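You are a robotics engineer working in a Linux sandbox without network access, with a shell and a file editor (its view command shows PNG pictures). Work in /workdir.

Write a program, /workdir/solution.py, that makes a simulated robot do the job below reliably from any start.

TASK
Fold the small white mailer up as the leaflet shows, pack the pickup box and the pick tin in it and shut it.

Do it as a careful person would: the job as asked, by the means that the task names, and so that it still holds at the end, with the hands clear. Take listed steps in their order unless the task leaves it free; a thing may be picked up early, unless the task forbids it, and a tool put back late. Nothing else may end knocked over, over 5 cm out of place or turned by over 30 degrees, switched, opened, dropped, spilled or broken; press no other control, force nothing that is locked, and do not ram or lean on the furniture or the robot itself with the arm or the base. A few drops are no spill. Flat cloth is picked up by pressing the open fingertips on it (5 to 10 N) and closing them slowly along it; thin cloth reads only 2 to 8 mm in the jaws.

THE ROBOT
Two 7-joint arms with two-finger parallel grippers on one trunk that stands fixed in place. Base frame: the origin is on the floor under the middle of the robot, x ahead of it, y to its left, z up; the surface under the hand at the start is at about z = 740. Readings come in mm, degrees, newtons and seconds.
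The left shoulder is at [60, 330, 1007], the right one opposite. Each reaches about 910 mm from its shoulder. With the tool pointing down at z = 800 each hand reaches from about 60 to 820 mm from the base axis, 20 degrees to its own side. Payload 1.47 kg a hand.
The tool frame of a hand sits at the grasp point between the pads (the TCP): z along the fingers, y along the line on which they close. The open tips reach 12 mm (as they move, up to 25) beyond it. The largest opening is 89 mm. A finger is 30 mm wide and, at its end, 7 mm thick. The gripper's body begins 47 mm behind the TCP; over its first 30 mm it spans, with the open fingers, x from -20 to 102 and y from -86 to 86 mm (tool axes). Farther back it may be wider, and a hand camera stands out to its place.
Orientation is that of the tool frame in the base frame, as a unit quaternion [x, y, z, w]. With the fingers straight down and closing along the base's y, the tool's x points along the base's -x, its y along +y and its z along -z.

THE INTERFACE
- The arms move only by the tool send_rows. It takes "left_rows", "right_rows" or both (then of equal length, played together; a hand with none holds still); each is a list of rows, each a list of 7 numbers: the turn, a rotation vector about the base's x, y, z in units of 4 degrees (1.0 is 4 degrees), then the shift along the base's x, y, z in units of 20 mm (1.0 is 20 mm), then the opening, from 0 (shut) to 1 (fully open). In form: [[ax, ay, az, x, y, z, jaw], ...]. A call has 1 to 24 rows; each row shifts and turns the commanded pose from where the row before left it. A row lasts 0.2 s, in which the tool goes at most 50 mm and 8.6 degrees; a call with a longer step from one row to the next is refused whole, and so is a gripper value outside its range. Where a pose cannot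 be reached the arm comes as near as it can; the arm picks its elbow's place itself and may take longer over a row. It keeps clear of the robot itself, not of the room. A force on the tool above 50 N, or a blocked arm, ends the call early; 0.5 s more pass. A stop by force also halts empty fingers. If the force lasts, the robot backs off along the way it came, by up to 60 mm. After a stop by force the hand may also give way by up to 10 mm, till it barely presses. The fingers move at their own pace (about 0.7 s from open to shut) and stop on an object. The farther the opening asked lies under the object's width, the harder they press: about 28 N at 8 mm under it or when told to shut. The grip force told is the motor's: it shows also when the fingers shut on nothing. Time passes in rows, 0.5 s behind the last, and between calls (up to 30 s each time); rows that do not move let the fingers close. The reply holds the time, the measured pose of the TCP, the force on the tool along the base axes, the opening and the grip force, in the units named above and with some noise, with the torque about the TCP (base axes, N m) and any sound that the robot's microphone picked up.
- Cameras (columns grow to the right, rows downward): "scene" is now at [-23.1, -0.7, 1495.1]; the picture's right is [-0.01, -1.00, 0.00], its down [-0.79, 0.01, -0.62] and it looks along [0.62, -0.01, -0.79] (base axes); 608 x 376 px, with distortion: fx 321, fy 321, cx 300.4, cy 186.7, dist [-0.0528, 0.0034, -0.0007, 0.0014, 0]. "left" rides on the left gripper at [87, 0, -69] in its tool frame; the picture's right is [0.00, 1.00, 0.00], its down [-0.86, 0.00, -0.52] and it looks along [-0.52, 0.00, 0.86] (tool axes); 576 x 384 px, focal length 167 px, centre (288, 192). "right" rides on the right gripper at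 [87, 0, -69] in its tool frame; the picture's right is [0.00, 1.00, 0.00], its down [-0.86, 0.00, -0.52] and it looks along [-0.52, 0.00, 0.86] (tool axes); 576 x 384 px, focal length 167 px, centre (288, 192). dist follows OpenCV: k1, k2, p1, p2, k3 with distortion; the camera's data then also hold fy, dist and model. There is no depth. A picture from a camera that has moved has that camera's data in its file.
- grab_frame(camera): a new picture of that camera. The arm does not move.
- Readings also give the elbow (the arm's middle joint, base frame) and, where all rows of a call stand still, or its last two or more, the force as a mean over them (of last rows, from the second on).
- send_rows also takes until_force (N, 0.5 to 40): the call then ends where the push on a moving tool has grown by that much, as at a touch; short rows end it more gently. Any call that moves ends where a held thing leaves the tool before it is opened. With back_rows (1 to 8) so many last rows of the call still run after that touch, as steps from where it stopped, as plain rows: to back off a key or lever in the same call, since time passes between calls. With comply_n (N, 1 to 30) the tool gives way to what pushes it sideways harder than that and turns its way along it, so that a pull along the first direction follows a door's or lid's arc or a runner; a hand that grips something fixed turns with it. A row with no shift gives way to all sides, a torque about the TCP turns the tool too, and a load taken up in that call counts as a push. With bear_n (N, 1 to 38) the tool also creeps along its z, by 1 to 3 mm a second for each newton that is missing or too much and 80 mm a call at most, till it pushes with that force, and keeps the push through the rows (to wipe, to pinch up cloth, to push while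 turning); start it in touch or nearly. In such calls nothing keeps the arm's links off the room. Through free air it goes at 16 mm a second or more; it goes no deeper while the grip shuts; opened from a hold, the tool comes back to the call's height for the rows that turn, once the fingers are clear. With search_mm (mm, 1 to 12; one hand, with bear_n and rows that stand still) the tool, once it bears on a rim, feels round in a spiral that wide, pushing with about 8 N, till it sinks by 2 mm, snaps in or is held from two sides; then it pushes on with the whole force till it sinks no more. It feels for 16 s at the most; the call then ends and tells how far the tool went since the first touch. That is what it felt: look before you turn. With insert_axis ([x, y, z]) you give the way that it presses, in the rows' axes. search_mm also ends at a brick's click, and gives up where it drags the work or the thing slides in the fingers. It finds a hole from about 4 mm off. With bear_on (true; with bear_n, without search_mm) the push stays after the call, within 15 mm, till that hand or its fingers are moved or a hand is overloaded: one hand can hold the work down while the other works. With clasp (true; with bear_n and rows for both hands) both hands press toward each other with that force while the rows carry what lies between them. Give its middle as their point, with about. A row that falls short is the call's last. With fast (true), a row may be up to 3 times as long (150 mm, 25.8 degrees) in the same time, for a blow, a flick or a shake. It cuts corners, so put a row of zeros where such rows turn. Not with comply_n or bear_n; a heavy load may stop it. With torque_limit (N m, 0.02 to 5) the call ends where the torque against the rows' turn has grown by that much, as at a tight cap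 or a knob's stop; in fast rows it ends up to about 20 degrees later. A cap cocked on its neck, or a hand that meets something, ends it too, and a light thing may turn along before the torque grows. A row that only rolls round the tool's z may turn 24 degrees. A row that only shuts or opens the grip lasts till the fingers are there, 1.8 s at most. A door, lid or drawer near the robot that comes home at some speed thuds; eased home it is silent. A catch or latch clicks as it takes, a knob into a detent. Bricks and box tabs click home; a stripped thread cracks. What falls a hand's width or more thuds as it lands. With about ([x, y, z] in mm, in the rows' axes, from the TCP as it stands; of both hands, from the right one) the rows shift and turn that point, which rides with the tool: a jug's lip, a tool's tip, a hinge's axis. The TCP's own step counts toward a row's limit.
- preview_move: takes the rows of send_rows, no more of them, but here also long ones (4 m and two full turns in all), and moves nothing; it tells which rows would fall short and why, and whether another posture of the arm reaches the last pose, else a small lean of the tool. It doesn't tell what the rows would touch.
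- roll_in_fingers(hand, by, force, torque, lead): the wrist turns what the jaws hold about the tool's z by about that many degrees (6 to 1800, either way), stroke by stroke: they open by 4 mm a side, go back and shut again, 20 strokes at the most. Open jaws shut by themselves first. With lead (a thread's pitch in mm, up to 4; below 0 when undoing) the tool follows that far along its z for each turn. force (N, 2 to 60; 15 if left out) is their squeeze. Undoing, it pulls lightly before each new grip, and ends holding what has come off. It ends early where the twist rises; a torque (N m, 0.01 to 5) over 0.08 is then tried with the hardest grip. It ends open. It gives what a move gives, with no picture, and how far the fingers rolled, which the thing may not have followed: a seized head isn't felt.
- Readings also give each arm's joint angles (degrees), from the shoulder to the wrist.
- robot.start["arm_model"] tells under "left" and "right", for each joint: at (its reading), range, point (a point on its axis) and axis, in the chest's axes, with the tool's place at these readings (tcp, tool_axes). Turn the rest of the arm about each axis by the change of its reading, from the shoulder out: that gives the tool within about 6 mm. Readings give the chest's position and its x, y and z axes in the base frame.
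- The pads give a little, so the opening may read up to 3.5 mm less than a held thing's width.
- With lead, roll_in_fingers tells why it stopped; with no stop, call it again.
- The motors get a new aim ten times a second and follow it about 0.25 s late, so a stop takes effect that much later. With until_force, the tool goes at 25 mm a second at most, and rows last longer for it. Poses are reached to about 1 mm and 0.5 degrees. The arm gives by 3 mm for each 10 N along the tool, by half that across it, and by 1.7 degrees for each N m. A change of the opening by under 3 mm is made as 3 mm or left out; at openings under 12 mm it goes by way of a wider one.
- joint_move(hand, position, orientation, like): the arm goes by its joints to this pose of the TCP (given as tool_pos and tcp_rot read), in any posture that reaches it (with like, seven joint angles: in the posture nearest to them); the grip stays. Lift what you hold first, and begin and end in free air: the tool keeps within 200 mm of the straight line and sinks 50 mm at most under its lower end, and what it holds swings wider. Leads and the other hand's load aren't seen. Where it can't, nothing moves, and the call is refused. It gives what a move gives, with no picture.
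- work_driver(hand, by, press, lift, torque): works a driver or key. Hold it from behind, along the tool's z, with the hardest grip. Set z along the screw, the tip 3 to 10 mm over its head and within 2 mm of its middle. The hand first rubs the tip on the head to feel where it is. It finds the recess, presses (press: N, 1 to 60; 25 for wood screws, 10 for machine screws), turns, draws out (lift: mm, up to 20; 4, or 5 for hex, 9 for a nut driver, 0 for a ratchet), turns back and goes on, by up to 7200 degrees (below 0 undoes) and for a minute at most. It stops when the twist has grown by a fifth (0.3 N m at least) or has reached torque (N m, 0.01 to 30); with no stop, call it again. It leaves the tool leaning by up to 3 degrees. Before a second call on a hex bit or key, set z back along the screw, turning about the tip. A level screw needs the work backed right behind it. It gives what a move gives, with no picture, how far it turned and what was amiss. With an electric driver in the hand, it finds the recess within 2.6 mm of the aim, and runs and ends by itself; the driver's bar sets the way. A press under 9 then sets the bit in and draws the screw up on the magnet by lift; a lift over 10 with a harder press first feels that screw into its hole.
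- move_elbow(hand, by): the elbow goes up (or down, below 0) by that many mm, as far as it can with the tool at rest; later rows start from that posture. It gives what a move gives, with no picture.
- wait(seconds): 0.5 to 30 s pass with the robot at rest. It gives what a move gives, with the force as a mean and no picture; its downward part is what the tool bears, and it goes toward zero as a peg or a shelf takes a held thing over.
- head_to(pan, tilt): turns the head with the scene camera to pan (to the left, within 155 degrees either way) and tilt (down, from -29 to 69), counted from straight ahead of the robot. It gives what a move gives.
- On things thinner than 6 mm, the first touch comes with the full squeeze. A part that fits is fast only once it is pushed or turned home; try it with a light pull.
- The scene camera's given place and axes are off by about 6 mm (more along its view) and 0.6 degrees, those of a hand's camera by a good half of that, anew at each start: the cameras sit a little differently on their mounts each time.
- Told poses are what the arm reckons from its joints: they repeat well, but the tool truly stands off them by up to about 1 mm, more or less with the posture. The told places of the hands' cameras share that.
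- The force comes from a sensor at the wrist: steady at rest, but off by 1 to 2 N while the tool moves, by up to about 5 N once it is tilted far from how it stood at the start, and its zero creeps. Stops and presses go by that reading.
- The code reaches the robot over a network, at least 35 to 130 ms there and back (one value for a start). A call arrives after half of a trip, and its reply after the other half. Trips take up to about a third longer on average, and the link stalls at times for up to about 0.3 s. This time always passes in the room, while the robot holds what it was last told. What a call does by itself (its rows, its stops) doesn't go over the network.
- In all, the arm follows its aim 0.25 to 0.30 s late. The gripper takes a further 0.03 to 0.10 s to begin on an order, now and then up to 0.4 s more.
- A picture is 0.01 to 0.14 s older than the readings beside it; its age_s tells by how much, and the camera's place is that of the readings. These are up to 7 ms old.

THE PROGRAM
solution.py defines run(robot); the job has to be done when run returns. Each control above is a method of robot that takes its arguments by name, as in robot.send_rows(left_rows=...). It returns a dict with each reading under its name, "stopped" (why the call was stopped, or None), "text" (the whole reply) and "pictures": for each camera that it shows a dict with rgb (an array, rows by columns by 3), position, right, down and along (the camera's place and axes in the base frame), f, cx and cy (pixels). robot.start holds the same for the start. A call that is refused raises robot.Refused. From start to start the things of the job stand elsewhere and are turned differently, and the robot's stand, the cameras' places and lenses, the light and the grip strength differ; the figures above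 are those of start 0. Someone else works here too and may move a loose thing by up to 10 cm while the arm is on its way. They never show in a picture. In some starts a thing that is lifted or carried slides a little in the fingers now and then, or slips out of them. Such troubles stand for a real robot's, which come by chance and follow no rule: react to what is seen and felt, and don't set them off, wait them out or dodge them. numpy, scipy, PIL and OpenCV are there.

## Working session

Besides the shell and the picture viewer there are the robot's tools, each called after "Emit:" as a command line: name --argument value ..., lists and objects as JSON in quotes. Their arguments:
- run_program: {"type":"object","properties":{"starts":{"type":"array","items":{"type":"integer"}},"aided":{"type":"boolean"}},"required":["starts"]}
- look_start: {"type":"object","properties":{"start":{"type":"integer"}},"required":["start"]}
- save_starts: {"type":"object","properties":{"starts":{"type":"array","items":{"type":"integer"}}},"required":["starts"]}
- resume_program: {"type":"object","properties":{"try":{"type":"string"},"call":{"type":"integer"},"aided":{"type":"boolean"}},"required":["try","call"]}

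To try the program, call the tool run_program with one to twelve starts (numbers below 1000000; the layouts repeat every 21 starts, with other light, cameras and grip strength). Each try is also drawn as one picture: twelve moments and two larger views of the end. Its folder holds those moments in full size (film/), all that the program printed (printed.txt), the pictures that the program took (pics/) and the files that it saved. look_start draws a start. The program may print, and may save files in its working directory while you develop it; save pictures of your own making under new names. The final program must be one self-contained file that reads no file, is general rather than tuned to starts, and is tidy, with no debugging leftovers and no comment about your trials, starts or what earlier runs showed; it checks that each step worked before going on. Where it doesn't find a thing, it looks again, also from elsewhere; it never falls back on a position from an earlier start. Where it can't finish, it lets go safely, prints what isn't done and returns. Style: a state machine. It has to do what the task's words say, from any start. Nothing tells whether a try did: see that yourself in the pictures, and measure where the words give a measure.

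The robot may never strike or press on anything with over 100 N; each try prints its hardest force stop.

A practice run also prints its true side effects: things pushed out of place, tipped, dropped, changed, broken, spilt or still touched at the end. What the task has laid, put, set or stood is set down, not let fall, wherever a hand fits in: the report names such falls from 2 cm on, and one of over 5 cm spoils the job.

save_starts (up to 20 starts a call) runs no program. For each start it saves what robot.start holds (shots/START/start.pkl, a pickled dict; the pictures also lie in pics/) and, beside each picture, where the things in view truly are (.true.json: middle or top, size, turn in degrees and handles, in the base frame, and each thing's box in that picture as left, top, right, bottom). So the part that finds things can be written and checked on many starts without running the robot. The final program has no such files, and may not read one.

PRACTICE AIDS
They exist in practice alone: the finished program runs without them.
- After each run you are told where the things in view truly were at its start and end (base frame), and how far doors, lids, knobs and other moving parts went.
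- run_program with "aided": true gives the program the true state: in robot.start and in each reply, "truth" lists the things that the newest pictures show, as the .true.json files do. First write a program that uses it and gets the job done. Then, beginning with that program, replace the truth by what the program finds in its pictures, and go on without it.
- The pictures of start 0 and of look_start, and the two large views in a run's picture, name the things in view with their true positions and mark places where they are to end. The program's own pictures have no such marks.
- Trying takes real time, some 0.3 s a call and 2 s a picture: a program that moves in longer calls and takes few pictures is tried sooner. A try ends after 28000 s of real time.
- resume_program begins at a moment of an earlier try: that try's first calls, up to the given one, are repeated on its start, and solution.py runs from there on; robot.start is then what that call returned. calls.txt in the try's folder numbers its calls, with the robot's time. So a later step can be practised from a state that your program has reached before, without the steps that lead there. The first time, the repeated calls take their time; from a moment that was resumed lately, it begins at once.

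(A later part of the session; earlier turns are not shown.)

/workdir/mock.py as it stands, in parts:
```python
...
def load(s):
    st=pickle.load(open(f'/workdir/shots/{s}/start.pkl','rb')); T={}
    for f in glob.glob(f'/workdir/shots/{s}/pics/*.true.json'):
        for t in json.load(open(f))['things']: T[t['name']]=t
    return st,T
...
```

```bash
cd /workdir; cut -c1-230 runs/046_start0/log.txt | sed -n '8,200p'; echo; cut -c1-230 runs/046_start9/log.txt | sed -n '8,200p'
```

```text
6 9.9 survey:975>view:862 left # 
7 9.9 survey:975>view:862 right # 
8 13.7 step:842>survey:974  |L 0.5,139.6,169.2 F-0.3,0.3,0.1 w0.0 |R 0.2,-139.5,169.1 F0.1,-0.1,-0.1 w0.0 # 
9 13.7 survey:975>view:862 left # 
10 13.7 survey:975>view:862 right # 
   fit ['scene', 'left', 'right', 'left', 'right'] 34 567.8,-65.6,-4.6 share 0.93
   fit ['scene'] 5 578.8,254.0,-74.2 share 0.65
   fit ['scene'] 25 593.2,-339.1,29.0 share 0.89
===== TURN_BLANK after call 10 
11 13.7 locate:867>view:862 left # 
12 13.7 locate:867>view:862 right # 
   fit ['left', 'right'] 34 567.7,-65.6,-4.6 share 0.84
   locate: err -0.3,0.4,-0.6 before -0.2,0.4,-0.6 
   fit ['left', 'right'] 5 579.5,255.9,-72.9 share 0.78
   fit ['left', 'right'] 25 589.1,-340.1,-55.4 share 0.34
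13 17.0 step:842>turn_blank:1072  |L -80.8,150.0,69.2 F-0.1,0.1,0.1 w0.0 |R 80.9,-150.1,69.0 F0.1,-0.1,-0.6 w0.0 # 
14 17.0 locate:867>view:862 left # 
15 17.0 locate:867>view:862 right # 
   fit ['left', 'right'] 34 569.2,-65.0,-4.5 share 0.76
   locate: err 1.1,1.0,-0.5 before -0.3,0.4,-0.6 
16 18.8 step:842>turn_blank:1077  |L -70.5,140.7,1.0 F-5.9,4.6,9.7 w0.0 |R 72.5,-141.1,0.7 F2.8,-2.8,4.7 w0.0 # M@569,-66,742,-4,0
17 22.2 step:842>turn_blank:1079  |L 4.6,206.5,1.1 F-3.6,4.8,9.9 w0.0 |R -168.0,-57.7,0.3 F1.2,-5.3,6.5 w0.0 # M@493,15,742,-64,0
18 24.0 step:842>turn_blank:1081  |L -80.8,150.7,149.5 F-0.3,-0.3,0.0 w0.0 |R 81.0,-150.1,149.4 F0.1,0.2,0.0 w0.0 # 
19 24.0 locate:867>view:862 left # 
20 24.0 locate:867>view:862 right # 
   fit ['left', 'right'] 34 491.9,14.9,-64.5 share 0.73
   locate: err -0.4,-1.0,-0.5 before -0.4,-0.9,-1.0 
===== LIFT_LID after call 20 
21 27.5 step:842>lift_lid:1099  |L -60.0,60.1,149.0 F-0.2,0.1,-0.3 w0.0 |R 201.1,-39.2,149.5 F-0.1,0.4,-0.1 w0.0 # 
22 27.5 locate:867>view:862 left # 
23 27.5 locate:867>view:862 right # 
   fit ['left', 'right'] 34 493.3,15.0,-64.3 share 0.87
   locate: err 0.2,0.2,-0.3 before -0.4,-1.0,-0.5 
   fit ['left', 'right'] 5 579.4,256.8,-73.1 share 0.79
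   fit ['left', 'right'] 25 591.2,-341.9,-35.8 share 0.55
24 30.0 lift_lid:1102>hold_for_back_wall:1093  |L -40.2,0.2,109.3 F-0.8,0.3,0.2 w0.0 # 
25 31.4 lift_lid:1102>hold_for_back_wall:1094  |L -20.0,-0.2,14.1 F-0.6,0.3,0.3 w0.0 # 
26 32.6 lift_lid:1102>hold_for_back_wall:1094  |L -21.0,-1.3,5.3 F3.2,2.9,12.8 w0.0 # M@493,15,741,-64,0
27 33.6 lift_lid:1102>hold_for_back_wall:1094  |L -21.1,-1.3,5.3 F5.9,4.4,19.0 w0.0 # 
28 34.4 lift_lid:1102>hold_for_back_wall:1094  |L -21.1,-1.3,5.3 F6.6,5.0,21.9 w0.0 # 
29 34.4 locate:867>view:862 right # 
   fit ['right'] 34 492.8,13.8,-64.5 share 0.92
   locate: err 1.0,-0.7,-0.5 before 0.2,0.2,-0.3 
30 36.0 step:842>lift_lid:1104  |l -22.3,-0.4,5.1 F5.6,4.2,23.3 w0.0 |R 295.6,1.7,59.7 F-0.5,0.7,0.1 w0.0 # M@492,15,741,-64,0
31 37.0 lift_lid:1105>prise:921  |l -22.4,-0.5,5.1 F5.2,4.5,23.0 w0.0 |R 284.7,1.0,6.6 F-0.1,0.4,-0.1 w0.0 # 
32 39.0 lift_lid:1105>prise:923  |l -22.8,-0.6,5.1 F4.8,4.2,23.2 w0.0 |R 273.8,2.6,0.4 F6.9,-1.1,6.0 w0.0 # M@492,16,741,-64,0
33 44.7 lift_lid:1105>prise:927  |l -25.3,-1.5,5.0 F0.3,1.8,26.4 w0.0 |R 233.2,2.4,114.4 F-0.0,0.1,-0.1 w0.0 # M@490,18,741,-64,0 L=3
34 46.0 lift_lid:1105>prise:930  |l -25.3,-1.5,5.0 F0.5,2.0,26.2 w0.0 |R 290.9,0.7,68.5 F-0.2,0.5,-0.1 w0.0 # 
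35 50.9 step:842>lift_lid:1110  |l -25.4,-1.5,5.0 F-0.1,1.7,26.5 w0.0 |R 177.6,1.6,116.7 F1.1,1.2,-1.5 w70.5 # T=5 L=21 B=18 rw=1
36 52.3 step:842>lift_lid:1113  |l -25.5,-1.5,5.0 F-0.0,1.6,26.6 w0.0 |R 177.6,1.2,116.9 F1.3,0.8,-1.3 w3.2 # L=24 B=26
37 56.7 step:842>lift_lid:1117  |l -25.5,-1.8,6.0 F-1.6,1.0,29.7 w0.0 |R 137.1,1.1,159.8 F-5.2,0.6,-9.5 w2.8 # M@490,18,744,-64,3 T=-0 F=3 L=6 B=53
38 58.0 step:842>lift_lid:1119  |R 135.7,2.0,160.3 F-0.2,0.8,-1.0 w52.8 # M@490,18,741,-64,0 F=1 L=8 B=49 ro=1 >> stopped in row 1 (left hand): the force on the tool passed its limit at 50 N (the readings are from after the stop)
!!!!! SETBACK a hand was blocked
39 60.5 let_go:913  |L -79.5,-2.7,76.9 F-0.6,-0.1,0.1 w12.0 # M@489,19,741,-64,0
40 62.7 let_go:913  |R 177.3,0.6,237.9 F-0.5,0.7,-0.9 w64.8 # B=43
===== LIFT_LID after call 40 L=8 B=43 rw=1 F=1

6 15.3 survey:975>view:862 left # 
7 15.3 survey:975>view:862 right # 
8 19.1 step:842>survey:974  |L 0.1,140.2,170.6 F-0.3,-0.2,0.1 w0.0 |R -0.2,-140.5,170.1 F0.1,0.1,-0.1 w0.0 # 
9 19.1 survey:975>view:862 left # 
10 19.1 survey:975>view:862 right # 
   fit ['scene', 'left', 'right', 'left', 'right'] 34 598.6,-134.4,-0.2 share 0.91
   fit ['scene'] 5 610.3,228.5,-100.6 share 0.50
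   fit ['scene'] 25 616.9,-400.0,-30.2 share 0.82
===== TURN_BLANK after call 10 
11 19.1 locate:867>view:862 left # 
12 19.1 locate:867>view:862 right # 
   fit ['left', 'right'] 34 598.3,-134.5,-0.2 share 0.79
   locate: err -0.7,0.5,-0.2 before -0.4,0.6,-0.2 
   fit ['left', 'right'] 5 603.0,227.6,-111.5 share 0.76
13 22.0 pick:1008>park:903  |R -0.4,-270.0,249.7 F0.1,-0.3,-0.2 w0.0 # 
14 24.6 pick:1008>park:904 joint_move |r -0.2,-270.1,250.2 F0.2,-0.2,-0.6 w0.0 # 
15 27.1 pick:1014>park:903  |L -0.3,269.7,250.1 F0.0,-0.1,0.3 w0.0 # 
16 30.9 pick:1014>park:904 joint_move |l 0.2,270.0,249.7 F-0.2,-0.2,-0.1 w0.0 # 
17 32.9 make_room:993>pick:1018  |L -0.1,-0.2,104.4 F0.4,-0.1,0.2 w67.9 # 
18 32.9 pick:1019>view:862 left # 
   fit ['left'] 5 605.1,232.0,-111.3 share 0.78
19 34.4 make_room:993>pick:1018  |L 0.5,-0.0,32.1 F0.2,-0.0,0.1 w67.9 # 
20 34.4 pick:1019>view:862 left # 
   fit ['left'] 5 604.5,228.9,-112.7 share 0.50
21 36.3 make_room:993>pick:1035  |L 0.0,-0.4,1.0 F0.2,-0.3,0.3 w67.9 # 
22 38.0 make_room:993>pick:1037  |L 0.0,-0.2,6.2 F0.0,-0.1,-0.8 w42.0 # box@605,231,752,-112,0
23 39.0 turn_blank:1059>make_room:995  |L -0.1,-0.4,19.8 F0.2,-0.0,-0.9 w42.0 # box@605,231,766,-112,0
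24 39.8 turn_blank:1059>make_room:997  |L 0.8,0.3,18.9 F0.3,0.0,-0.7 w42.0 # box@618,245,765,-113,0
25 41.6 make_room:998>set_down:1050  |L 0.2,-0.2,3.7 F0.1,-0.1,-0.4 w42.0 # box@617,245,750,-112,0 >> stopped in row 4 (left hand): the force on the tool changed by as much as was asked; the commanded pose now lies on the row's li
26 43.5 make_room:998>set_down:1053  |L 0.2,-0.2,41.7 F0.1,-0.1,0.0 w49.9 # box@617,245,749,-112,0
27 45.7 make_room:1000>park:903  |L -0.2,269.9,250.2 F-0.2,0.1,-0.1 w49.9 # 
28 50.5 make_room:1000>park:904 joint_move |l 0.1,269.4,250.4 F-0.3,0.1,0.2 w49.9 # 
===== TURN_BLANK after call 28 
29 50.5 locate:867>view:862 left # 
30 50.5 locate:867>view:862 right # 
   fit ['left', 'right'] 34 598.7,-135.4,0.0 share 0.95
   locate: err -0.3,-0.4,0.0 before -0.7,0.5,-0.2 
   fit ['left', 'right'] 5 618.2,243.5,-112.9 share 0.92
   fit ['left', 'right'] 25 1006.2,-192.4,-125.6 share 0.23
31 54.9 step:842>turn_blank:1072  |L -81.7,150.4,68.8 F-0.1,0.0,-0.1 w0.0 |R 80.3,-149.7,69.2 F-0.3,-0.4,-0.3 w0.0 # 
32 54.9 locate:867>view:862 left # 
33 54.9 locate:867>view:862 right # 
   fit ['left', 'right'] 34 598.8,-136.6,-0.1 share 0.72
   locate: err -0.2,-1.6,-0.1 before -0.3,-0.4,0.0 
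34 56.6 step:842>turn_blank:1077  |L -71.3,140.5,0.4 F-4.9,4.7,7.0 w0.0 |R 71.5,-141.0,0.0 F2.8,-2.7,3.0 w0.0 # M@599,-137,741,0,0
35 60.1 step:842>turn_blank:1079  |L 42.2,230.9,0.6 F-1.3,3.6,5.6 w0.0 |R -150.9,-18.8,0.3 F-0.7,-5.2,7.2 w0.0 # M@545,-31,742,-64,0
36 62.5 step:842>turn_blank:1081  |L -81.1,149.6,149.6 F0.1,0.0,0.0 w0.0 |R 80.7,-150.1,150.0 F0.3,0.1,-0.5 w0.0 # M@544,-30,742,-64,0
37 62.5 locate:867>view:862 left # 
38 62.5 locate:867>view:862 right # 
   fit ['left', 'right'] 34 543.2,-30.1,-64.7 share 0.64
   locate: err -0.3,-0.7,-0.7 before 0.0,0.0,-1.0 
===== LIFT_LID after call 38 
39 66.0 step:842>lift_lid:1099  |L -60.2,59.9,149.4 F-0.0,-0.1,0.0 w0.0 |R 199.9,-39.8,149.7 F0.2,0.0,-0.4 w0.0 # 
40 66.0 locate:867>view:862 left # 
41 66.0 locate:867>view:862 right # 
   fit ['left', 'right'] 34 543.6,-28.8,-64.8 share 0.67
   locate: err -1.2,0.1,-0.8 before -0.3,-0.7,-0.7 
   fit ['left', 'right'] 5 616.8,243.8,-112.8 share 0.80
   fit ['left', 'right'] 25 620.1,-405.4,-22.1 share 0.68
42 68.4 lift_lid:1102>hold_for_back_wall:1093  |L -40.1,-0.1,109.5 F0.1,-0.7,0.5 w0.0 # 
43 70.6 lift_lid:1102>hold_for_back_wall:1094  |L -20.5,-0.4,14.8 F0.4,-0.1,0.5 w0.0 # 
44 72.0 lift_lid:1102>hold_for_back_wall:1094  |L -21.8,-1.9,4.6 F3.9,3.1,15.4 w0.0 # M@544,-30,741,-64,0
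45 72.9 lift_lid:1102>hold_for_back_wall:1094  |L -21.8,-2.0,4.6 F6.4,4.9,19.9 w0.0 # 
46 72.9 locate:867>view:862 right # 
   fit ['right'] 34 543.7,-32.1,-64.6 share 0.92
   locate: err 1.7,-1.2,-0.6 before -1.2,0.1,-0.8 
47 75.2 step:842>lift_lid:1104  |l -25.8,-1.4,4.7 F4.3,3.7,21.3 w0.0 |R 294.5,0.9,60.3 F0.2,-0.1,0.1 w0.0 # M@543,-30,741,-64,0
48 77.0 lift_lid:1105>prise:921  |l -25.9,-1.4,4.7 F3.9,3.7,21.4 w0.0 |R 285.0,-0.1,6.8 F0.2,0.0,0.1 w0.0 # 
49 79.0 lift_lid:1105>prise:923  |l -26.3,-1.6,4.7 F3.3,3.4,21.6 w0.0 |R 273.3,2.1,0.5 F7.0,-0.9,3.9 w0.0 # M@542,-30,741,-64,0
50 83.7 lift_lid:1105>prise:927  |l -27.1,-1.8,4.5 F1.6,2.6,22.5 w0.0 |R 231.6,2.1,114.3 F-0.3,0.1,-0.3 w0.0 # M@542,-29,741,-64,0 T=1
51 85.1 lift_lid:1105>prise:930  |l -27.1,-1.8,4.5 F1.1,2.6,22.5 w0.0 |R 290.7,-0.2,68.9 F0.2,0.0,-0.3 w0.0 # 
52 89.0 step:842>lift_lid:1110  |l -27.1,-1.8,4.5 F1.6,2.6,22.0 w0.0 |R 176.8,1.2,117.5 F-0.1,0.6,0.4 w69.9 # T=0
53 90.4 step:842>lift_lid:1113  |l -27.1,-1.9,4.5 F1.2,2.7,22.6 w0.0 |R 176.7,0.8,117.6 F-0.3,0.4,0.7 w0.0 # 
!!!!! SETBACK the flap is not in the jaws
54 92.6 let_go:913  |L -80.9,-3.9,76.7 F-0.2,-0.4,0.3 w11.9 # M@541,-30,742,-64,0
55 94.8 let_go:913  |R 230.3,1.3,189.6 F0.1,0.2,0.3 w11.9 # 
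===== LIFT_LID after call 55 
```

```bash
cd /workdir; grep -H "passed its limit" runs/*/printed.txt | cut -c1-200; grep -B6 "passed its limit" runs/015*/printed.txt | cut -c1-200; python3 - <<'E'
import pickle,numpy as np
np.set_printoptions(precision=2,suppress=True,linewidth=200)
def recs(d):
    f=open(f'/workdir/runs/{d}/rec.pkl','rb')
    while True:
        try: yield pickle.load(f)
        except EOFError: return
for d,ns in(('046_start16',(54,55,56)),('046_start0',(36,37,38))):
    for n,name,kw,r in recs(d):
        if n in ns:
            print(d,n,{k:np.array(v)[:2] for k,v in kw.items()})
            for h in('left','right'): print('   ',h,r[h+'_tool_pos'],r[h+'_tcp_rot'],r[h+'_contact_force'],r[h+'_moment'],r[h+'_joint angles'],r[h+'_elbow'],r[h+'_grip_force'])
            if r['stopped']: print(r['text'][:400])
E
```

```text
runs/011_start20/printed.txt:   >> stops so far: 1, the hardest at 54 N | stopped in row 6 (right hand): the force on the tool passed its limit at 54 N (the readings are from after the stop); the comm
runs/015_start13/printed.txt:   >> stopped in row 2 (left hand): the force on the tool passed its limit at 50 N (the readings are from after the stop); the commanded pose is now the measured one
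runs/020_start16/printed.txt:   >> stopped in row 3 (right hand): the force on the tool passed its limit at 58 N (the readings are from after the stop); the commanded pose is now the measured one
runs/026_start16/printed.txt:   >> stopped in row 8 (left hand): the force on the tool passed its limit at 50 N (the readings are from after the stop); the commanded pose is now the measured one
runs/027_start16/printed.txt:   >> stopped in row 1 (left hand): the force on the tool passed its limit at 55 N (the readings are from after the stop); the commanded pose is now the measured one
runs/030_start16/printed.txt:   >> stopped in row 2 (right hand): the force on the tool passed its limit at 50 N (the readings are from after the stop); the commanded pose is now the measured one
runs/041_start16/printed.txt:   >> stopped in row 2 (left hand): the force on the tool passed its limit at 50 N (the readings are from after the stop); the commanded pose is now the measured one
runs/015_start13/printed.txt- |l 19.7,-16.1,9.4 F-2.2,1.4,6.3 |r -124.5,-28.3,0.4 F-1.4,-1.5,5.1
runs/015_start13/printed.txt-hold |l 19.8,-16.0,9.1 F4.2,-1.5,24.4 |r -124.5,-28.3,0.4 F-1.0,-1.3,4.8 M=545,4,741/-5/0
runs/015_start13/printed.txt-touch |r -118.6,-27.6,0.4 F-7.1,-1.9,7.7
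runs/015_start13/printed.txt:   >> stopped in row 2 (left hand): the force on the tool passed its limit at 50 N (the readings are from after the stop); the commanded pose is now the measured one
046_start16 54 {'left_rows': array([[ 0. ,  0. ,  0. ,  0. ,  0. , -0.2,  0. ],
       [ 0. ,  0. ,  0. ,  0. ,  0. , -0.2,  0. ]])}
    left [414.4, 149.8, 764.5] [0.976, 0.22, -0.003, -0.007] [-3.6, 8.7, 0.4] [0.2, -0.04, -0.01] [4.0, 11.4, 21.9, 143.2, -10.1, 27.4, 60.0] [164.0, 303.0, 1285.2] 22.5
    right [469.4, 23.0, 767.4] [0.976, 0.218, 0.012, -0.004] [5.3, 1.7, 23.0] [-0.1, 0.24, -0.01] [29.8, 29.8, 11.4, 113.2, -9.8, 36.4, 22.3] [220.1, -225.9, 1236.0] 22.2
046_start16 55 {'left_rows': array([[ 0.  ,  0.  ,  0.  ,  0.08, -0.15,  0.08,  0.  ]])}
    left [415.1, 148.2, 765.5] [0.975, 0.22, -0.005, -0.009] [-4.4, 10.2, -0.5] [0.21, 0.04, -0.01] [4.2, 11.6, 21.9, 142.6, -10.1, 28.1, 60.2] [164.9, 303.1, 1284.0] 22.8
    right [469.3, 22.1, 767.3] [0.976, 0.218, 0.01, -0.003] [4.1, -0.2, 24.4] [-0.16, 0.29, -0.01] [29.8, 29.8, 11.4, 113.2, -9.8, 36.7, 22.3] [220.1, -225.9, 1236.0] 22.1
046_start16 56 {'left_rows': array([[ 0.  ,  0.  ,  0.  ,  0.05, -0.11,  0.06,  0.  ]])}
    left [416.3, 147.1, 764.8] [0.976, 0.219, -0.005, -0.01] [0.0, -0.2, 0.0] [0.01, -0.02, 0.01] [4.4, 11.8, 21.8, 142.3, -10.5, 28.2, 60.4] [166.0, 302.0, 1284.1] 22.9
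    right [469.5, 21.3, 767.7] [0.976, 0.218, 0.007, -0.002] [0.1, -0.5, 1.4] [-0.01, 0.12, 0.0] [29.6, 29.9, 11.5, 112.8, -9.5, 37.4, 22.0] [220.0, -226.9, 1234.9] 21.3
time_s: 91.5
left_tool_pos: [416.3, 147.1, 764.8]
left_tcp_rot: [0.976, 0.219, -0.005, -0.01]
left_contact_force: [0.0, -0.2, 0.0]
left_moment: [0.01, -0.02, 0.01]
left_width: 0.0
left_grip_force: 22.9
left_joint angles: [4.4, 11.8, 21.8, 142.3, -10.5, 28.2, 60.4]
left_elbow: [166.0, 302.0, 1284.1]
right_tool_pos: [469.5, 21.3, 767.7]
right_tcp_rot: [0.976, 0.218, 0.007, -0.002]
right_contact_forc
046_start0 36 {'right_rows': array([[0., 0., 0., 0., 0., 0., 0.]])}
    left [474.0, 48.9, 764.3] [0.926, 0.21, 0.076, 0.303] [1.4, 0.7, 26.6] [-0.19, -0.08, 0.02] [-5.6, 28.7, 41.8, 127.8, 111.9, 1.8, -58.6] [238.0, 312.1, 1245.1] 22.4
    right [576.4, -158.7, 876.3] [0.927, 0.211, -0.067, -0.302] [1.3, -0.8, -1.3] [0.13, 0.08, 0.09] [-4.5, 29.1, 12.0, 97.4, 30.1, 69.6, -33.7] [247.7, -334.1, 1238.0] 24.8
046_start0 37 {'right_rows': array([[-0.68, -0.32,  0.  , -0.21,  0.44,  0.86,  0.  ],
       [-0.68, -0.32,  0.  , -0.21,  0.45,  0.86,  0.  ]])}
    left [473.7, 48.8, 765.3] [0.926, 0.21, 0.076, 0.305] [0.2, 1.9, 29.7] [-0.31, -0.01, -0.04] [-6.0, 28.5, 42.0, 128.0, 111.6, 2.1, -58.4] [237.0, 312.9, 1245.9] 22.6
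    right [557.7, -119.6, 921.0] [0.946, 0.216, -0.053, -0.236] [-1.7, 4.9, -9.5] [0.14, -0.05, -0.13] [1.5, 20.6, 12.5, 100.9, 25.1, 67.3, -23.8] [211.1, -315.2, 1262.9] 24.7
046_start0 38 {'right_rows': array([[ 0.  ,  0.  ,  0.  ,  0.  ,  0.  ,  0.  ,  0.6 ],
       [ 0.  ,  0.  ,  0.  ,  0.42, -0.87,  0.94,  0.6 ]])}
    left [473.3, 49.1, 765.6] [0.926, 0.209, 0.076, 0.306] [-1.3, 1.1, 3.4] [-0.07, 0.01, 0.0] [-5.9, 28.2, 41.8, 128.3, 111.6, 2.5, -58.2] [236.0, 313.1, 1247.0] 22.9
    right [557.8, -117.9, 921.5] [0.947, 0.215, -0.052, -0.235] [0.6, 0.5, -1.0] [0.02, 0.09, -0.01] [1.8, 20.6, 12.5, 100.9, 24.9, 67.1, -23.3] [210.2, -314.1, 1263.0] 0.0
time_s: 58.0
left_tool_pos: [473.3, 49.1, 765.6]
left_tcp_rot: [0.926, 0.209, 0.076, 0.306]
left_contact_force: [-1.3, 1.1, 3.4]
left_moment: [-0.07, 0.01, 0.0]
left_width: 0.0
left_grip_force: 22.9
left_joint angles: [-5.9, 28.2, 41.8, 128.3, 111.6, 2.5, -58.2]
left_elbow: [236.0, 313.1, 1247.0]
right_tool_pos: [557.8, -117.9, 921.5]
right_tcp_rot: [0.947, 0.215, -0.052, -0.235]
right_contact_for
```

```bash
cd /workdir; for r in 026 030 041; do echo == $r; grep -B4 -A1 "passed its limit" runs/${r}*/printed.txt | cut -c1-220; done; grep -n "bear" runs/0*/solution.py | cut -c1-160 | head
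```

```text
== 026
hold |l -135.1,27.8,49.8 F-0.1,-0.2,0.1 |r 19.0,26.2,3.3 F-1.2,1.6,23.6
push |l -116.8,27.9,0.3 F-8.7,0.8,2.2 fw=1.0 rfe=0.2
top |l -91.7,27.2,44.8 F0.4,-0.1,0.0 fw=0.0 rfe=0.2
off |l -134.2,28.3,24.2 F-0.2,-0.0,0.0 fw=0.0 rfe=0.2
   >> stopped in row 8 (left hand): the force on the tool passed its limit at 50 N (the readings are from after the stop); the commanded pose is now the measured one
FORCE |l -133.3,-50.0,3.6 F-2.5,-0.9,-0.6 |r 19.6,25.4,3.6 F0.5,-0.7,2.9
== 030
45 |l -0.1,72.8,84.9 F-0.6,1.0,0.1 low=71.3 lwt=64.4 liw=13.1 fw=81.1 bw=68.6
flat |l 0.0,44.4,65.8 F-2.4,1.8,5.9 low=91.0 lwt=63.9 liw=30.0 fw=81.1 bw=69.0
135 |l 0.7,39.8,40.8 F-0.1,-2.9,8.4 low=91.1 lwt=43.0 liw=93.4 fw=81.0 bw=68.8
170 |l 1.2,44.5,35.1 F-3.2,-13.4,20.5 low=89.0 lwt=39.1 liw=106.3 fw=81.0 bw=68.8
   >> stopped in row 2 (right hand): the force on the tool passed its limit at 50 N (the readings are from after the stop); the commanded pose is now the measured one
FORCE |l 1.7,47.6,33.4 F-0.6,-0.9,0.7 |r -6.2,-41.1,8.7 F-0.9,-1.2,3.0
== 041
let go |r 53.2,-147.8,114.4 F1.0,-0.5,0.0 rlw=103.4 l=3.7 M=449,-5,742/-5/0
backstop |r 71.6,3.6,34.3 F0.7,-0.4,-0.5 M=449,-4,742/-5/0
psi50 |l -12.9,-18.5,136.7 F-1.0,-5.3,16.9 |r 71.5,3.4,34.3 F0.3,-0.4,0.0 tuck=63.3 l=28.1 llw=81.1 rlw=103.3 M=444,-7,741/-3/0
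psi32 |l -24.4,-15.4,111.7 F3.6,0.5,19.8 |r 71.4,3.5,34.3 F0.3,-0.3,0.0 tuck=109.5 l=27.9 llw=80.4 rlw=103.3 M=437,-3,742/-2/0
   >> stopped in row 2 (left hand): the force on the tool passed its limit at 50 N (the readings are from after the stop); the commanded pose is now the measured one
FORCE |l -21.7,-15.2,113.8 F-2.9,2.6,3.1 |r 71.8,3.4,34.2 F1.0,-0.5,-0.4
runs/029_start16/solution.py:248:    """the hand of side s bears on the base"""
runs/030_start16/solution.py:248:    """the hand of side s bears on the base"""
runs/031_start16/solution.py:248:    """the hand of side s bears on the base"""
runs/032_start16/solution.py:252:    """the hand of side s bears on the base"""
runs/033_start16/solution.py:252:    """the hand of side s bears on the base"""
runs/034_start16/solution.py:252:    """the hand of side s bears on the base"""
runs/035_start16/solution.py:252:    """the hand of side s bears on the base"""
runs/036_start16/solution.py:252:    """the hand of side s bears on the base"""
runs/037_start16/solution.py:252:    """the hand of side s bears on the base"""
runs/038_start16/solution.py:252:    """the hand of side s bears on the base"""
```

```bash
cd /workdir; sed -n 1,200p runs/045_start16/solution.py | sed -n '84,200p' | cut -c1-220; for r in 019 020 021 022; do echo == $r; cut -c1-200 runs/${r}*/printed.txt | head -40; done
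```

```text
        for t in T:
            n=t['name']
            if n=='small white mailer': out['M']='%d,%d,%d/%d/%d'%(*t['centre'],t['yaw']+90,t['tilt'])
            elif 'mailer' in n and 'now' in t: out[''.join(w[0] for w in n.split()[3:]) if 'tuck' not in n else 'tuck']=t['now']
        if tag is not None: print('   T',tag,' '.join(f'{k}={v}' for k,v in sorted(out.items()) if k=='M' or abs(v)>.5))
        s.T={t['name']:t for t in T}
        return out
class Arm:
    """Kinematics of one arm in the base frame."""
    def __init__(s,start,h):
        m=start['arm_model'][h]; c=np.array(start['chest position'],float); C=np.array(start['chest axes'],float).T
        s.q0=np.array(m['at'],float); s.lim=np.array(m['range'],float)
        s.pt=np.array(m['point'])@C.T+c; s.ax=np.array([unit(a) for a in m['axis']])@C.T
        s.tcp=C@m['tcp']+c; s.R0=Rot.from_matrix(C@np.array(m['tool_axes']).T).as_matrix(); s.side=1 if h=='left' else -1
    def fk(s,q):
        R=np.eye(3); t=np.zeros(3); P=np.zeros((7,3)); W=np.zeros((7,3))
        for i in range(7):
            P[i]=R@s.pt[i]+t; W[i]=R@s.ax[i]
            Q=cv2.Rodrigues(W[i]*math.radians(q[i]-s.q0[i]))[0]
            R=Q@R; t=Q@(t-P[i])+P[i]
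        return R@s.tcp+t,R@s.R0,P,W
    def ik(s,p,R,q,rest=None,n=60):
        q=np.array(q,float)
        for k in range(n):
            t,Q,P,W=s.fk(q)
            e=np.r_[(p-t)/300,cv2.Rodrigues(R@Q.T)[0].ravel()]
            J=np.vstack([np.cross(W,t-P).T/300,W.T])
            Ji=J.T@np.linalg.inv(J@J.T+1e-3*np.eye(6)); d=Ji@e
            if rest is not None and k<n-15: d+=(np.eye(7)-Ji@J)@np.radians(rest-q)*.3
            elif np.abs(e).max()<1e-3: break
            q=np.clip(q+np.degrees(d*min(1,.4/(np.abs(d).max()+1e-9))),s.lim[:,0]+2,s.lim[:,1]-2)
        return q,np.linalg.norm(e)*300
def jmove(b,h,tip,R,q7=None):
    a=Arm(b.r.start,h); Rb=b.F@R; p=b.o+b.F@np.asarray(tip,float)-TIP*Rb[:,2]
    best=None
    for s7 in (-120,0,120) if q7 is None else (q7,):
        rest=A(15,20,15,90,0,70,s7)
        q,e=a.ik(p,Rb,rest,rest=np.r_[rest[:6],s7])
        c=e*10+np.abs(q-rest)[:6].sum()+max(0,abs(q[6])-150)*3
        if best is None or c<best[0]: best=(c,q,e)
    b.last=b.r.joint_move(hand=h,position=[float(x) for x in p],orientation=[float(x) for x in Rot.from_matrix(Rb).as_quat()],like=[float(x) for x in best[1]])
    b.sync(h)
def home(b):
    for h,s in (('left',1),('right',-1)):
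        jmove(b,h,b.F.T@(A(430,300*s,980)-b.o),b.F.T@ori(-Z,Y*s))
def reach(w): return math.sqrt(55**2-(w/2-8.5)**2)-54.3
def at(P,R,w,y,x=0):
    """pose that puts the point (x,y) of the plane of the finger ends at P"""
    return (np.asarray(P,float)-R@A(x,y,reach(w)),R,w/89)
STIFF=A(430,520,800,800,400,400,400)
def comp(b,h):
    if not hasattr(b,'arms'): b.arms={k:Arm(b.r.start,k) for k in H}
    t,Q,P,W=b.arms[h].fk(b.last[h+'_joint angles']); J=b.F.T@np.cross(W,t+TIP*Q[:,2]-P).T/1000
    return (J/STIFF)@J.T*1000
def press(b,h,F,n=2,tol=1.5):
    for i in range(n):
        d=np.asarray(F,float)-b.force(h)
        if np.linalg.norm(d)<tol: break
        b.by(h,-comp(b,h)@d,mm=5)
def frame_true(b):
    b.truth(b.last,None); m=b.T['small white mailer']; b.frame((m['centre'][0],m['centre'][1],740),m['yaw']+90)
def touch(P,n,R,w=0):
    """pose in which the shut tip rests at P on a face with outward normal n"""
    n=unit(n); a,c=R[:,0]@n,R[:,1]@n
    k=15*math.tanh(5*a)*R[:,0]+7*math.tanh(5*c)*R[:,1]
    k=k+n*(15*abs(a)+7*abs(c)-k@n)
    return (np.asarray(P,float)+k,R,0)
def lean(cam,toward=None,deg=0):
    """tool pointing down, camera toward cam, wrist leaning toward a direction"""
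    R=ori(-Z,cam)
    return R if not deg else rotv(np.cross(Z,toward),deg)@R
def low(R): return 15*abs(R[2,0])+6.5*abs(R[2,1])
def hold(b,h,u,v,R,N,z=3,side=(0,0),via=()):
    P=A(u,v,z+low(R))
    b.path([*[{h:w} for w in via],{h:(P+A(0,0,20),R,0)}])
    b.path([{h:(P+A(0,0,2),)},{h:(P-comp(b,h)@A(*side,N),),'mm':8}])
def look(b,tag=''):
    b.snap('scene',tag)
def cage(b,x,y,yaw):
    o0=b.o.copy(); a0=math.degrees(math.atan2(b.F[1,0],b.F[0,0]))
    P={'left':A(-63,148,0),'right':A(71,-140,0)}; R={'left':lean(Y),'right':lean(X)}
    out={'left':A(-10,10,0),'right':A(10,-10,0)}
    b.path([{h:(P[h]+out[h]+A(0,0,60),R[h],0) for h in H},{h:(P[h]+out[h]+A(0,0,6),) for h in H},{h:(P[h]+out[h]+A(0,0,-1.5),) for h in H}|{'mm':8},{h:(P[h]-.1*out[h]+A(0,0,-1.5),) for h in H}|{'mm':8}])
    b.log('caged')
    ws=[]
    for t in np.linspace(0,1,15)[1:]:
        Q=rotv(Z,(yaw-a0)*t); d=b.F.T@(A(x,y,740)-o0)*t
        ws.append({h:(d+Q@(P[h]-.1*out[h]+A(0,0,-1.5)),Q@R[h]) for h in H})
    b.path(ws); b.log('moved',k=('M',))
    b.frame((x,y,740),yaw)
    b.path([{h:(P[h]+.5*out[h]+A(0,0,0),) for h in H},{h:(P[h]+out[h]+A(0,0,70),) for h in H}])
def slope(t,s=1): return A(s*cosd(t),0,sind(t))
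def outward(t,s=1): return A(s*sind(t),0,-cosd(t))
def lead(P,s,l,below=0,w=0):
    """the finger's front edge at P (or its front face, so far above the edge); s: side of the base it stands on; w: opening, then the far finger's pad"""
    R=lean(Y,s*X,l); y=-s*w/2 if w else s*6.5
    return (np.asarray(P,float)+y*R[:,1]+(below-reach(w))*R[:,2],R,w/89)
def prise(b,h,s,hinge,r,v,N,top,K=()):
    """friction lift of a flat flap by its edge"""
    R=lean(Y); E=A(s*(hinge+r+6.5),v,-1.5)
    b.path([{h:(E+A(s*9,0,30),R,0)},{h:(E+A(s*9,0,6),)},{h:(E+A(s*9,0,0),),'mm':5},{h:(E+A(s*1,0,0),),'mm':5}])
    d=-comp(b,h)@A(s*N,0,0)
    b.path([{h:(E+d,),'mm':4}]); b.log('push',[h],K)
    b.path([{h:(A(s*(hinge+6.5),v,-1.5)+r*slope(t,s)+d,),'mm':10} for t in np.linspace(0,top,9)[1:]]); b.log('top',[h],K)
    b.path([{h:(E+A(s*15,0,r*sind(top)*.6),),'mm':25}]); b.log('off',[h],K)
def back_wall(b):
    K=('bw','l','tuck'); h='right'
    b.path([{'left':((-20,0,60),lean(Y,-X,35)),h:((295,0,40),lean(Y))}])
    hold(b,'left',-20,0,lean(Y,-X,35),25)
    prise(b,h,1,54,215,0,7,33,K)
    O=A(54,0,0)
    b.path([{h:lead((290,0,60),1,25,0,70),'n':3},{h:lead((285,0,4.5),1,25,0,70),'mm':20}]+[{h:lead(O+r*slope(t),1,l,s,70),'mm':18} for t,r,s,l in ((4,213,11,25),(12,212,20,28),(24,212,26,33),(36,212,29,36))]); b.log('lid
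    b.path([{h:(None,None,0)}]); b.log('pinch',[h],K); print(b.last['right_width'])
    b.path([{h:(O+183*slope(t),lean(Y,X,l)),'mm':25} for t,l in ((55,30),(70,18),(85,6),(100,-5),(112,-10))]); b.log('up',H,K)
    b.path([{h:(O+183*slope(t),lean(Y,X,l)),'mm':30} for t,l in ((95,-3),(80,10),(62,28))]); b.log('back',[h],K)
    b.path([{h:(None,None,.6)},{h:(O+235*slope(58),)},{h:((260,0,150),lean(Y,X,42),0)},{h:((230,0,60),)},{h:lead((150,0,38),1,42)}]); b.log('down',[h],K)
    O=A(54,0,1.5)
== 019
   T  M=453,42,741/-65/0 l=8.5
in |r 183.7,0.9,133.7 F1.4,0.1,0.0 bw=20.1 l=42.8 tuck=4.3
f20 |l -25.3,-1.1,10.1 F-2.6,1.3,24.5 |r 151.6,1.1,77.7 F1.3,0.3,0.5 bw=13.4 l=57.3 tuck=1.1 M=453,42,741/-65/0
f22 |l -25.3,-1.1,10.1 F-3.3,1.1,25.4 |r 136.4,1.3,43.5 F5.4,-0.9,3.7 bw=4.5 l=75.4 tuck=-2.6 M=453,42,741/-65/0
f45 |l -25.3,-1.1,10.1 F-2.7,1.3,24.6 |r 116.5,1.6,59.1 F3.7,1.9,0.2 bw=24.3 l=75.1 tuck=-1.4 M=453,42,741/-65/0
f70 |l -25.3,-1.1,10.1 F-3.1,1.0,25.1 |r 89.9,1.1,64.7 F3.5,1.3,0.6 bw=38.5 l=89.6 tuck=-1.4 M=453,42,741/-65/0
f95 |l -25.3,-1.1,10.1 F-2.8,1.2,25.2 |r 67.9,2.8,46.0 F5.4,0.7,5.6 bw=25.3 l=135.0 tuck=-1.1 M=453,42,741/-65/0
f120 |l -25.4,-1.2,10.2 F-4.3,0.2,24.8 |r 54.7,6.0,47.6 F12.8,-0.5,14.5 bw=27.7 l=137.7 tuck=-4.4 M=453,42,741/-65/0
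f140 |l -25.5,-1.1,10.2 F-3.7,1.2,22.1 |r 46.4,9.4,46.2 F20.9,-6.6,30.0 bw=29.2 l=140.4 tuck=-15.4 M=453,42,741/-65/0
f155 |l -25.5,-1.2,10.1 F-2.6,1.4,23.7 |r 12.8,9.7,39.5 F4.2,1.8,23.0 bw=55.1 l=141.2 tuck=-77.1 M=453,42,741/-65/0
f170 |l -25.5,-1.1,10.0 F-2.5,1.6,24.3 |r -3.5,9.0,33.7 F4.3,0.5,24.7 bw=54.9 l=141.9 tuck=-77.7 M=453,42,741/-65/0
   T  M=453,42,741/-65/0 bw=54.9 l=141.9 llw=-14.2 rlw=-14.4 tuck=-77.8
   T  M=453,42,741/-65/0 bw=19.7 l=82.9 llw=-4.1 rlw=-4.3 tuck=-39.1
== 020
   T  M=453,42,741/-65/0 l=8.5
in |r 184.4,1.0,133.4 F0.7,-0.8,-0.5 bw=18.8 l=44.2 tuck=4.3
f0 |r 175.7,2.5,66.3 F15.9,-9.3,23.9 bw=-0.1 l=58.2 tuck=4.5
   >> stopped in row 3 (right hand): the force on the tool passed its limit at 58 N (the readings are from after the stop); the commanded pose is now the measured one
FORCE |l -29.5,-3.1,9.9 F-2.6,-0.1,9.3 |r 176.6,5.9,58.0 F0.7,-1.0,3.1
== 021
   T  M=453,42,741/-65/0 l=8.5
in |r 184.4,1.0,133.4 F0.7,-0.8,-0.5 bw=18.8 l=44.2 tuck=4.3
f0 |r 137.3,0.7,128.6 F1.5,0.8,0.7 bw=16.7 l=67.7 tuck=2.9
f1 |r 133.7,1.3,98.9 F1.7,-3.4,10.9 bw=-0.0 l=87.1 tuck=1.5
f2 |r 133.0,0.4,52.8 F2.4,-0.1,1.2 bw=9.1 l=75.0 tuck=1.1
f3 |r 134.7,0.5,28.0 F0.4,0.2,0.5 bw=9.2 l=72.0 tuck=1.3
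f4 |r 133.8,0.9,7.6 F0.8,-1.1,1.5 bw=9.2 l=71.2 tuck=1.3
f5 |r 128.4,0.7,7.9 F5.0,0.2,0.7 bw=9.6 l=73.8 tuck=1.3
f6 |r 126.5,1.6,12.9 F12.5,-1.2,1.4 bw=14.3 l=69.8 tuck=1.3
f7 |r 120.9,2.9,24.2 F17.3,-1.7,4.7 bw=26.2 l=58.3 tuck=1.3
f8 |r 103.0,4.8,40.0 F14.5,-3.2,12.1 bw=50.9 l=44.1 tuck=1.3
f9 |r 83.8,4.3,50.4 F8.2,-3.3,14.7 bw=72.2 l=43.0 tuck=1.3
f10 |l -27.9,-0.9,9.9 F-7.1,1.2,27.0 |r 60.0,3.7,53.3 F1.8,-3.6,18.4 bw=96.0 l=37.1 tuck=1.0
f11 |l -27.9,-0.9,9.9 F-7.7,0.5,27.4 |r 48.1,1.6,37.8 F5.6,-0.3,2.2 bw=113.8 l=12.7 tuck=0.1
f12 |l -27.9,-1.0,9.9 F-7.8,0.6,27.9 |r 34.2,1.4,29.6 F6.7,-1.8,2.8 bw=134.5 l=-18.4 tuck=-0.1
f13 |l -27.9,-0.9,9.9 F-7.7,0.8,27.4 |r 24.4,4.6,28.5 F16.3,-0.8,8.3 bw=143.3 l=-32.0 tuck=-0.1
f14 |l -28.2,-0.9,9.8 F-8.4,0.7,27.6 |r 13.9,7.5,24.6 F22.7,-2.5,12.3 bw=151.7 l=-44.1 tuck=-0.1
f15 |l -28.2,-0.9,9.9 F-8.5,0.8,27.1 |r 11.4,7.3,19.7 F22.3,-4.1,17.4 bw=157.9 l=-52.6 tuck=-0.1
   T  M=453,45,741/-63/0 bw=158.0 l=-52.8 lbe=-67.6 rbe=-67.6
   T  M=453,45,741/-63/0 bw=80.4 l=-6.8 lbe=-31.5 rbe=-31.5
== 022
   T  M=471,-55,741/-7/0
caged |l -64.0,149.1,0.4 F-5.9,6.8,9.1 |r 72.6,-142.1,0.7 F3.9,-4.6,3.4
moved |l 66.8,214.4,-0.1 F-1.8,3.2,5.2 |r -106.7,-53.5,0.4 F0.8,-7.0,7.7 M=455,29,742/-64/0
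   T  M=455,29,742/-65/0
push |r 283.4,0.6,0.9 F9.8,0.5,2.7 bw=-0.0 l=0.0 tuck=-0.0
top |r 248.4,-0.2,108.8 F4.7,-1.1,1.9 bw=10.4 l=25.5 tuck=6.6
off |r 298.8,0.1,64.6 F0.1,0.4,0.4 bw=-0.0 l=4.9 tuck=0.4
lid |r 101.7,0.6,137.8 F1.7,0.5,2.5 bw=40.5 l=54.2 tuck=1.5
down |r 213.9,0.7,8.5 F-0.5,0.1,0.4 bw=15.9 l=22.8 tuck=1.4
in |r 136.3,2.0,11.8 F3.3,-0.2,5.3 bw=-0.0 l=65.0 tuck=7.7
f25 |r 129.5,2.7,19.8 F12.7,0.3,4.4 bw=7.4 l=63.6 tuck=-0.9
f60 |r 113.5,3.5,50.2 F17.9,-1.3,10.9 bw=39.9 l=33.9 tuck=-7.3
f100 |r 60.3,3.4,58.1 F1.9,0.3,8.5 bw=113.8 l=-50.6 tuck=1.2
f140 |l -31.4,-2.5,8.8 F-6.0,0.7,24.3 |r 26.5,4.3,46.4 F2.6,-3.6,17.7 bw=144.0 l=-67.2 tuck=-3.5
f155 |l -31.4,-2.5,8.8 F-5.3,0.8,23.9 |r 18.1,6.3,38.5 F1.5,-3.2,21.1 bw=152.9 l=-69.5 tuck=-3.9
f170 |l -31.4,-2.5,8.8 F-5.3,0.8,23.9 |r 11.7,7.6,29.6 F-0.7,-3.8,25.3 bw=161.6 l=-71.8 tuck=-3.9
f182 |l -31.3,-2.6,8.8 F-10.2,-0.3,21.9 |r 12.8,10.2,25.8 F6.2,-6.6,36.7 bw=161.5 l=-73.3 tuck=4.4
rest |r 106.4,0.1,38.9 F-2.1,3.3,-0.5 bw=79.7 l=-27.8 tuck=15.6 M=452,33,742/-65/0
   T  M=509,-111,917/26/54 bw=74.7 l=-32.9 lbe=-37.5 rbe=-37.3 tuck=4.5
```

```bash
cd /workdir; for r in 018 024 025 027 028; do echo == $r; cut -c1-200 runs/${r}*/printed.txt | head -32; done; sed -n '/^def front_wall/,/^def carry/p' runs/028*/solution.py | cut -c1-260 | head -40
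```

```text
== 018
   T  M=453,42,741/-65/0 l=8.5
in |r 281.3,1.7,5.0 F5.5,1.2,1.3 bw=-0.0 l=8.9 tuck=-0.0
e15 |r 264.4,1.3,29.8 F0.3,0.4,-0.5 bw=2.2 l=19.4 tuck=1.3
e25 |r 248.6,0.2,60.5 F0.5,-0.3,0.0 bw=7.5 l=24.4 tuck=1.6
e40 |r 219.1,0.4,107.7 F1.0,0.9,-0.4 bw=14.4 l=34.0 tuck=3.5
e55 |r 176.1,0.6,140.1 F0.9,0.5,-0.9 bw=21.7 l=44.7 tuck=4.4
f75 |l -25.3,-1.1,10.1 F-2.9,1.2,25.2 |r 112.4,0.7,158.0 F1.0,-0.4,0.4 bw=26.8 l=66.4 tuck=4.1 M=453,42,741/-65/0
f90 |l -25.3,-1.1,10.1 F-3.1,1.1,25.3 |r 68.0,0.7,103.9 F0.7,0.7,1.1 bw=17.0 l=105.3 tuck=1.8 M=453,42,741/-65/0
f100 |l -25.2,-1.2,10.1 F-2.2,1.6,24.3 |r 59.1,2.3,47.3 F0.0,-0.7,7.0 bw=14.3 l=136.9 tuck=1.3 M=453,42,741/-65/0
f125 |l -25.3,-1.1,10.2 F-2.6,1.7,23.2 |r 50.5,2.9,45.8 F12.2,-10.7,22.1 bw=24.3 l=140.1 tuck=-2.1 M=453,42,741/-65/0
f145 |l -26.6,-0.8,10.2 F-5.8,0.6,22.1 |r 45.5,6.8,43.1 F21.9,-11.2,32.1 bw=24.7 l=142.5 tuck=-9.6 M=453,43,741/-64/0
   T  M=453,43,741/-64/0 bw=24.7 l=142.6 llw=-13.6 rlw=-13.8 tuck=-9.8
== 024
   T  M=471,-55,741/-7/0
   T  M=471,-55,741/-7/0
(array([ 272.3, -174.4, 1149. ]), array([[-0.4, -0.8, -0.5],
       [-0.9,  0.4,  0.2],
       [-0. ,  0.5, -0.8]]))
   T  M=471,-55,741/-7/0
(array([ 272.4, -174.5, 1148.8]), array([[ 0.8, -0.4, -0.5],
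       [-0.4, -0.9,  0.2],
       [-0.5, -0. , -0.8]]))
   T  M=471,-55,741/-7/0
(array([ 272.4, -174.5, 1148.8]), array([[ 0.8, -0.4, -0.5],
       [-0.4, -0.9,  0.2],
       [-0.5, -0. , -0.8]]))
   T  M=471,-55,741/-7/0
(array([ 272.4, -174.5, 1149. ]), array([[-0.8,  0.4, -0.5],
       [ 0.4,  0.9,  0.2],
       [ 0.5, -0. , -0.8]]))
== 025
   T  M=455,29,742/-65/0
push |r 274.5,0.3,0.7 F8.3,-0.6,5.2 bw=-0.0 l=0.0 tuck=-0.0
top |r 234.4,-0.7,113.7 F3.8,-0.8,1.7 bw=12.3 l=25.1 tuck=6.4
off |r 289.5,-0.3,68.1 F-0.6,0.5,0.1 bw=-0.0 l=4.9 tuck=0.3
lid |r 176.1,-0.8,116.4 F1.3,-0.6,-0.5 bw=16.4 l=24.1 tuck=4.1
pinch |r 176.2,-0.5,117.6 F2.2,0.6,0.3 bw=24.0 l=27.4 tuck=2.8
3.1
up |l -24.1,-2.9,5.4 F-4.2,-0.9,12.1 |r -13.4,-1.9,168.9 F3.2,-0.9,-2.4 bw=102.7 l=11.6 tuck=-15.0
back |r 137.6,-0.4,162.2 F-2.7,-0.2,-4.4 bw=52.0 l=8.1 tuck=-1.8
down |r 155.0,-0.9,33.5 F0.1,-0.3,0.2 bw=45.5 l=10.6 tuck=-0.8
f60 |r 84.6,-1.2,39.6 F0.7,0.5,-0.3 bw=67.1 l=11.7 tuck=-0.8
f100 |r 52.7,-1.0,46.7 F2.2,-0.0,0.7 bw=94.0 l=11.0 tuck=-0.8
f140 |l -24.1,-2.7,4.8 F-3.8,-0.2,9.9 |r 24.3,0.2,34.9 F6.7,-1.2,5.3 bw=131.1 l=-6.1 tuck=-0.8
f155 |l -24.8,-2.7,4.4 F-4.7,0.4,8.9 |r 19.4,1.3,30.7 F11.3,-7.8,16.3 bw=138.8 l=-22.5 tuck=-0.8
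f170 |l -25.1,-2.5,4.5 F-4.9,0.7,8.9 |r 15.2,1.7,25.7 F12.2,-12.0,30.4 bw=147.0 l=-38.5 tuck=-0.8
f182 |l -25.1,-2.4,4.6 F-4.4,1.7,8.4 |r 10.5,2.0,16.8 F7.8,-12.1,33.5 bw=160.8 l=-60.9 tuck=-0.8
rest |r 128.9,-0.8,40.8 F0.1,0.7,-0.3 bw=79.8 l=-24.7 tuck=-0.8 M=453,34,741/-64/0
   T  M=453,34,742/-64/0 bw=79.8 fw=1.1 l=-24.7 rbe=-36.0 tuck=-0.8
== 027
   T  M=453,34,742/-64/0 bw=79.8 fw=1.1 l=-24.7 rbe=-36.0 tuck=-0.8
hold |l -135.0,27.8,49.8 F-0.0,-0.1,0.0 |r 19.9,25.9,3.3 F0.4,0.7,25.9
push |l -114.1,27.5,0.6 F-13.5,0.1,0.5 fw=1.3 rfe=0.2
lift |l -111.2,27.4,16.2 F-13.2,0.3,-0.4 fw=16.9 rfe=0.2
top |l -89.8,27.5,47.4 F-8.7,-1.9,5.8 fw=54.8 rfe=0.2
off |l -133.8,28.4,24.4 F-0.2,-0.4,-0.2 fw=23.6 rfe=0.2
 |l -126.8,-49.6,8.0 F-1.8,-1.0,-0.5 fw=23.6 rfe=0.2 M=454,30,741/-64/0
f40 |l -98.8,-49.9,27.4 F-4.2,-1.2,-1.3 |r 21.9,25.6,3.2 F3.2,-0.0,26.5 fw=36.6 rfe=0.2
f100 |l -51.9,-49.2,47.3 F-5.3,-0.9,0.8 |r 21.9,25.6,3.2 F3.2,0.2,26.5 fw=93.8 rfe=0.2
f140 |l -22.1,-49.3,32.8 F-5.7,-0.2,1.7 |r 21.9,25.6,3.2 F3.2,0.1,25.8 fw=135.2 rfe=-1.2
f155 |l -15.5,-49.0,26.3 F-11.9,-0.1,15.2 |r 21.9,25.6,3.2 F3.1,0.7,25.7 fw=146.4 rfe=-24.0
f170 |l -10.2,-49.4,16.8 F-11.4,-1.5,19.9 |r 21.9,25.6,3.2 F3.1,1.4,24.8 fw=160.7 rfe=-75.0
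   >> stopped in row 1 (left hand): the force on the tool passed its limit at 55 N (the readings are from after the stop); the commanded pose is now the measured one
FORCE |l -9.1,-49.0,18.3 F-5.4,-1.0,8.0 |r 22.6,26.1,3.7 F-0.0,0.2,2.3
== 028
   T  M=454,30,741/-64/0 bw=78.8 fw=146.4 l=-27.5 lbe=-31.7 lfe=-24.0 rbe=-31.7 rfe=-24.0
at155 |l -14.9,-49.3,25.4 F-9.2,-0.4,11.3 fw=148.1 rfe=-31.4
 rest |l -82.7,-49.3,43.7 F-1.8,-1.0,-0.8 fw=77.8 rfe=-11.9
at162 |l -14.3,-49.8,21.3 F-12.8,-1.1,16.1 fw=152.7 rfe=-46.6
 rest |l -82.1,-49.2,43.5 F-1.9,-0.9,-0.7 fw=83.2 rfe=-27.8
at162 |l -12.8,-50.0,18.6 F-8.3,-2.6,9.1 fw=157.3 rfe=-64.6
 rest |l -82.0,-49.6,43.4 F-2.0,-0.8,-0.5 fw=86.2 rfe=-30.5
at165 |l -12.3,-49.6,17.1 F-10.6,-2.7,13.0 fw=159.6 rfe=-72.4
 rest |l -81.8,-49.5,43.9 F-1.7,-0.6,-0.5 fw=88.7 rfe=-33.8
pinched |l -56.8,45.8,19.0 F-0.3,-0.3,0.3 fw=90.1 M=449,35,742/-64/0
2.9
carried |l -55.5,45.2,19.5 F0.4,0.0,0.3 fw=89.7 bw=78.1 l=-27.4 M=479,-14,742/0/0
   T  M=479,-14,742/0/0 bw=78.1 fw=89.7 l=-27.4 lbe=-32.0 lfe=-33.8 rfe=-33.8
def front_wall(b):
    K=('fw','rfe'); h='left'
    b.path([{'right':((20,28,260),lean(Y),0),h:((-135,28,50),lean(Y),0)}])
    hold(b,'right',20,28,lean(Y),25); b.log('hold')
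    prise(b,h,-1,54,58.4,28,15,48,K)
    b.path([{h:((-140,-50,30),lean(Y,-X,45))},{h:lead((-122,-50,13),-1,45),'mm':10}]); b.log('',[h],K+('M',))
    O=A(-54,-50,1.5)
    for ws in (((14,50,45),(25,50,45),(40,50,45)),((60,50,42),(80,50,42),(100,50,42)),((120,51,40),(140,52,33)),((155,52,28),),((170,52,25),),((182,52,25),)):
        b.path([{h:lead(O+r*slope(t,-1)+1.5*outward(t,-1),-1,l),'mm':12} for t,r,l in ws]); b.log(f'f{ws[-1][0]}',H,K)
    b.path([{h:lead(O+50*slope(t,-1)+4*outward(t,-1),-1,l),'mm':20} for t,l in ((150,30),(120,40),(90,42))]+[{h:lead((-100,-50,45),-1,42)}]); b.log('rest',[h],K+('M',))
def carry(b,x,y,yaw,v=45):
```

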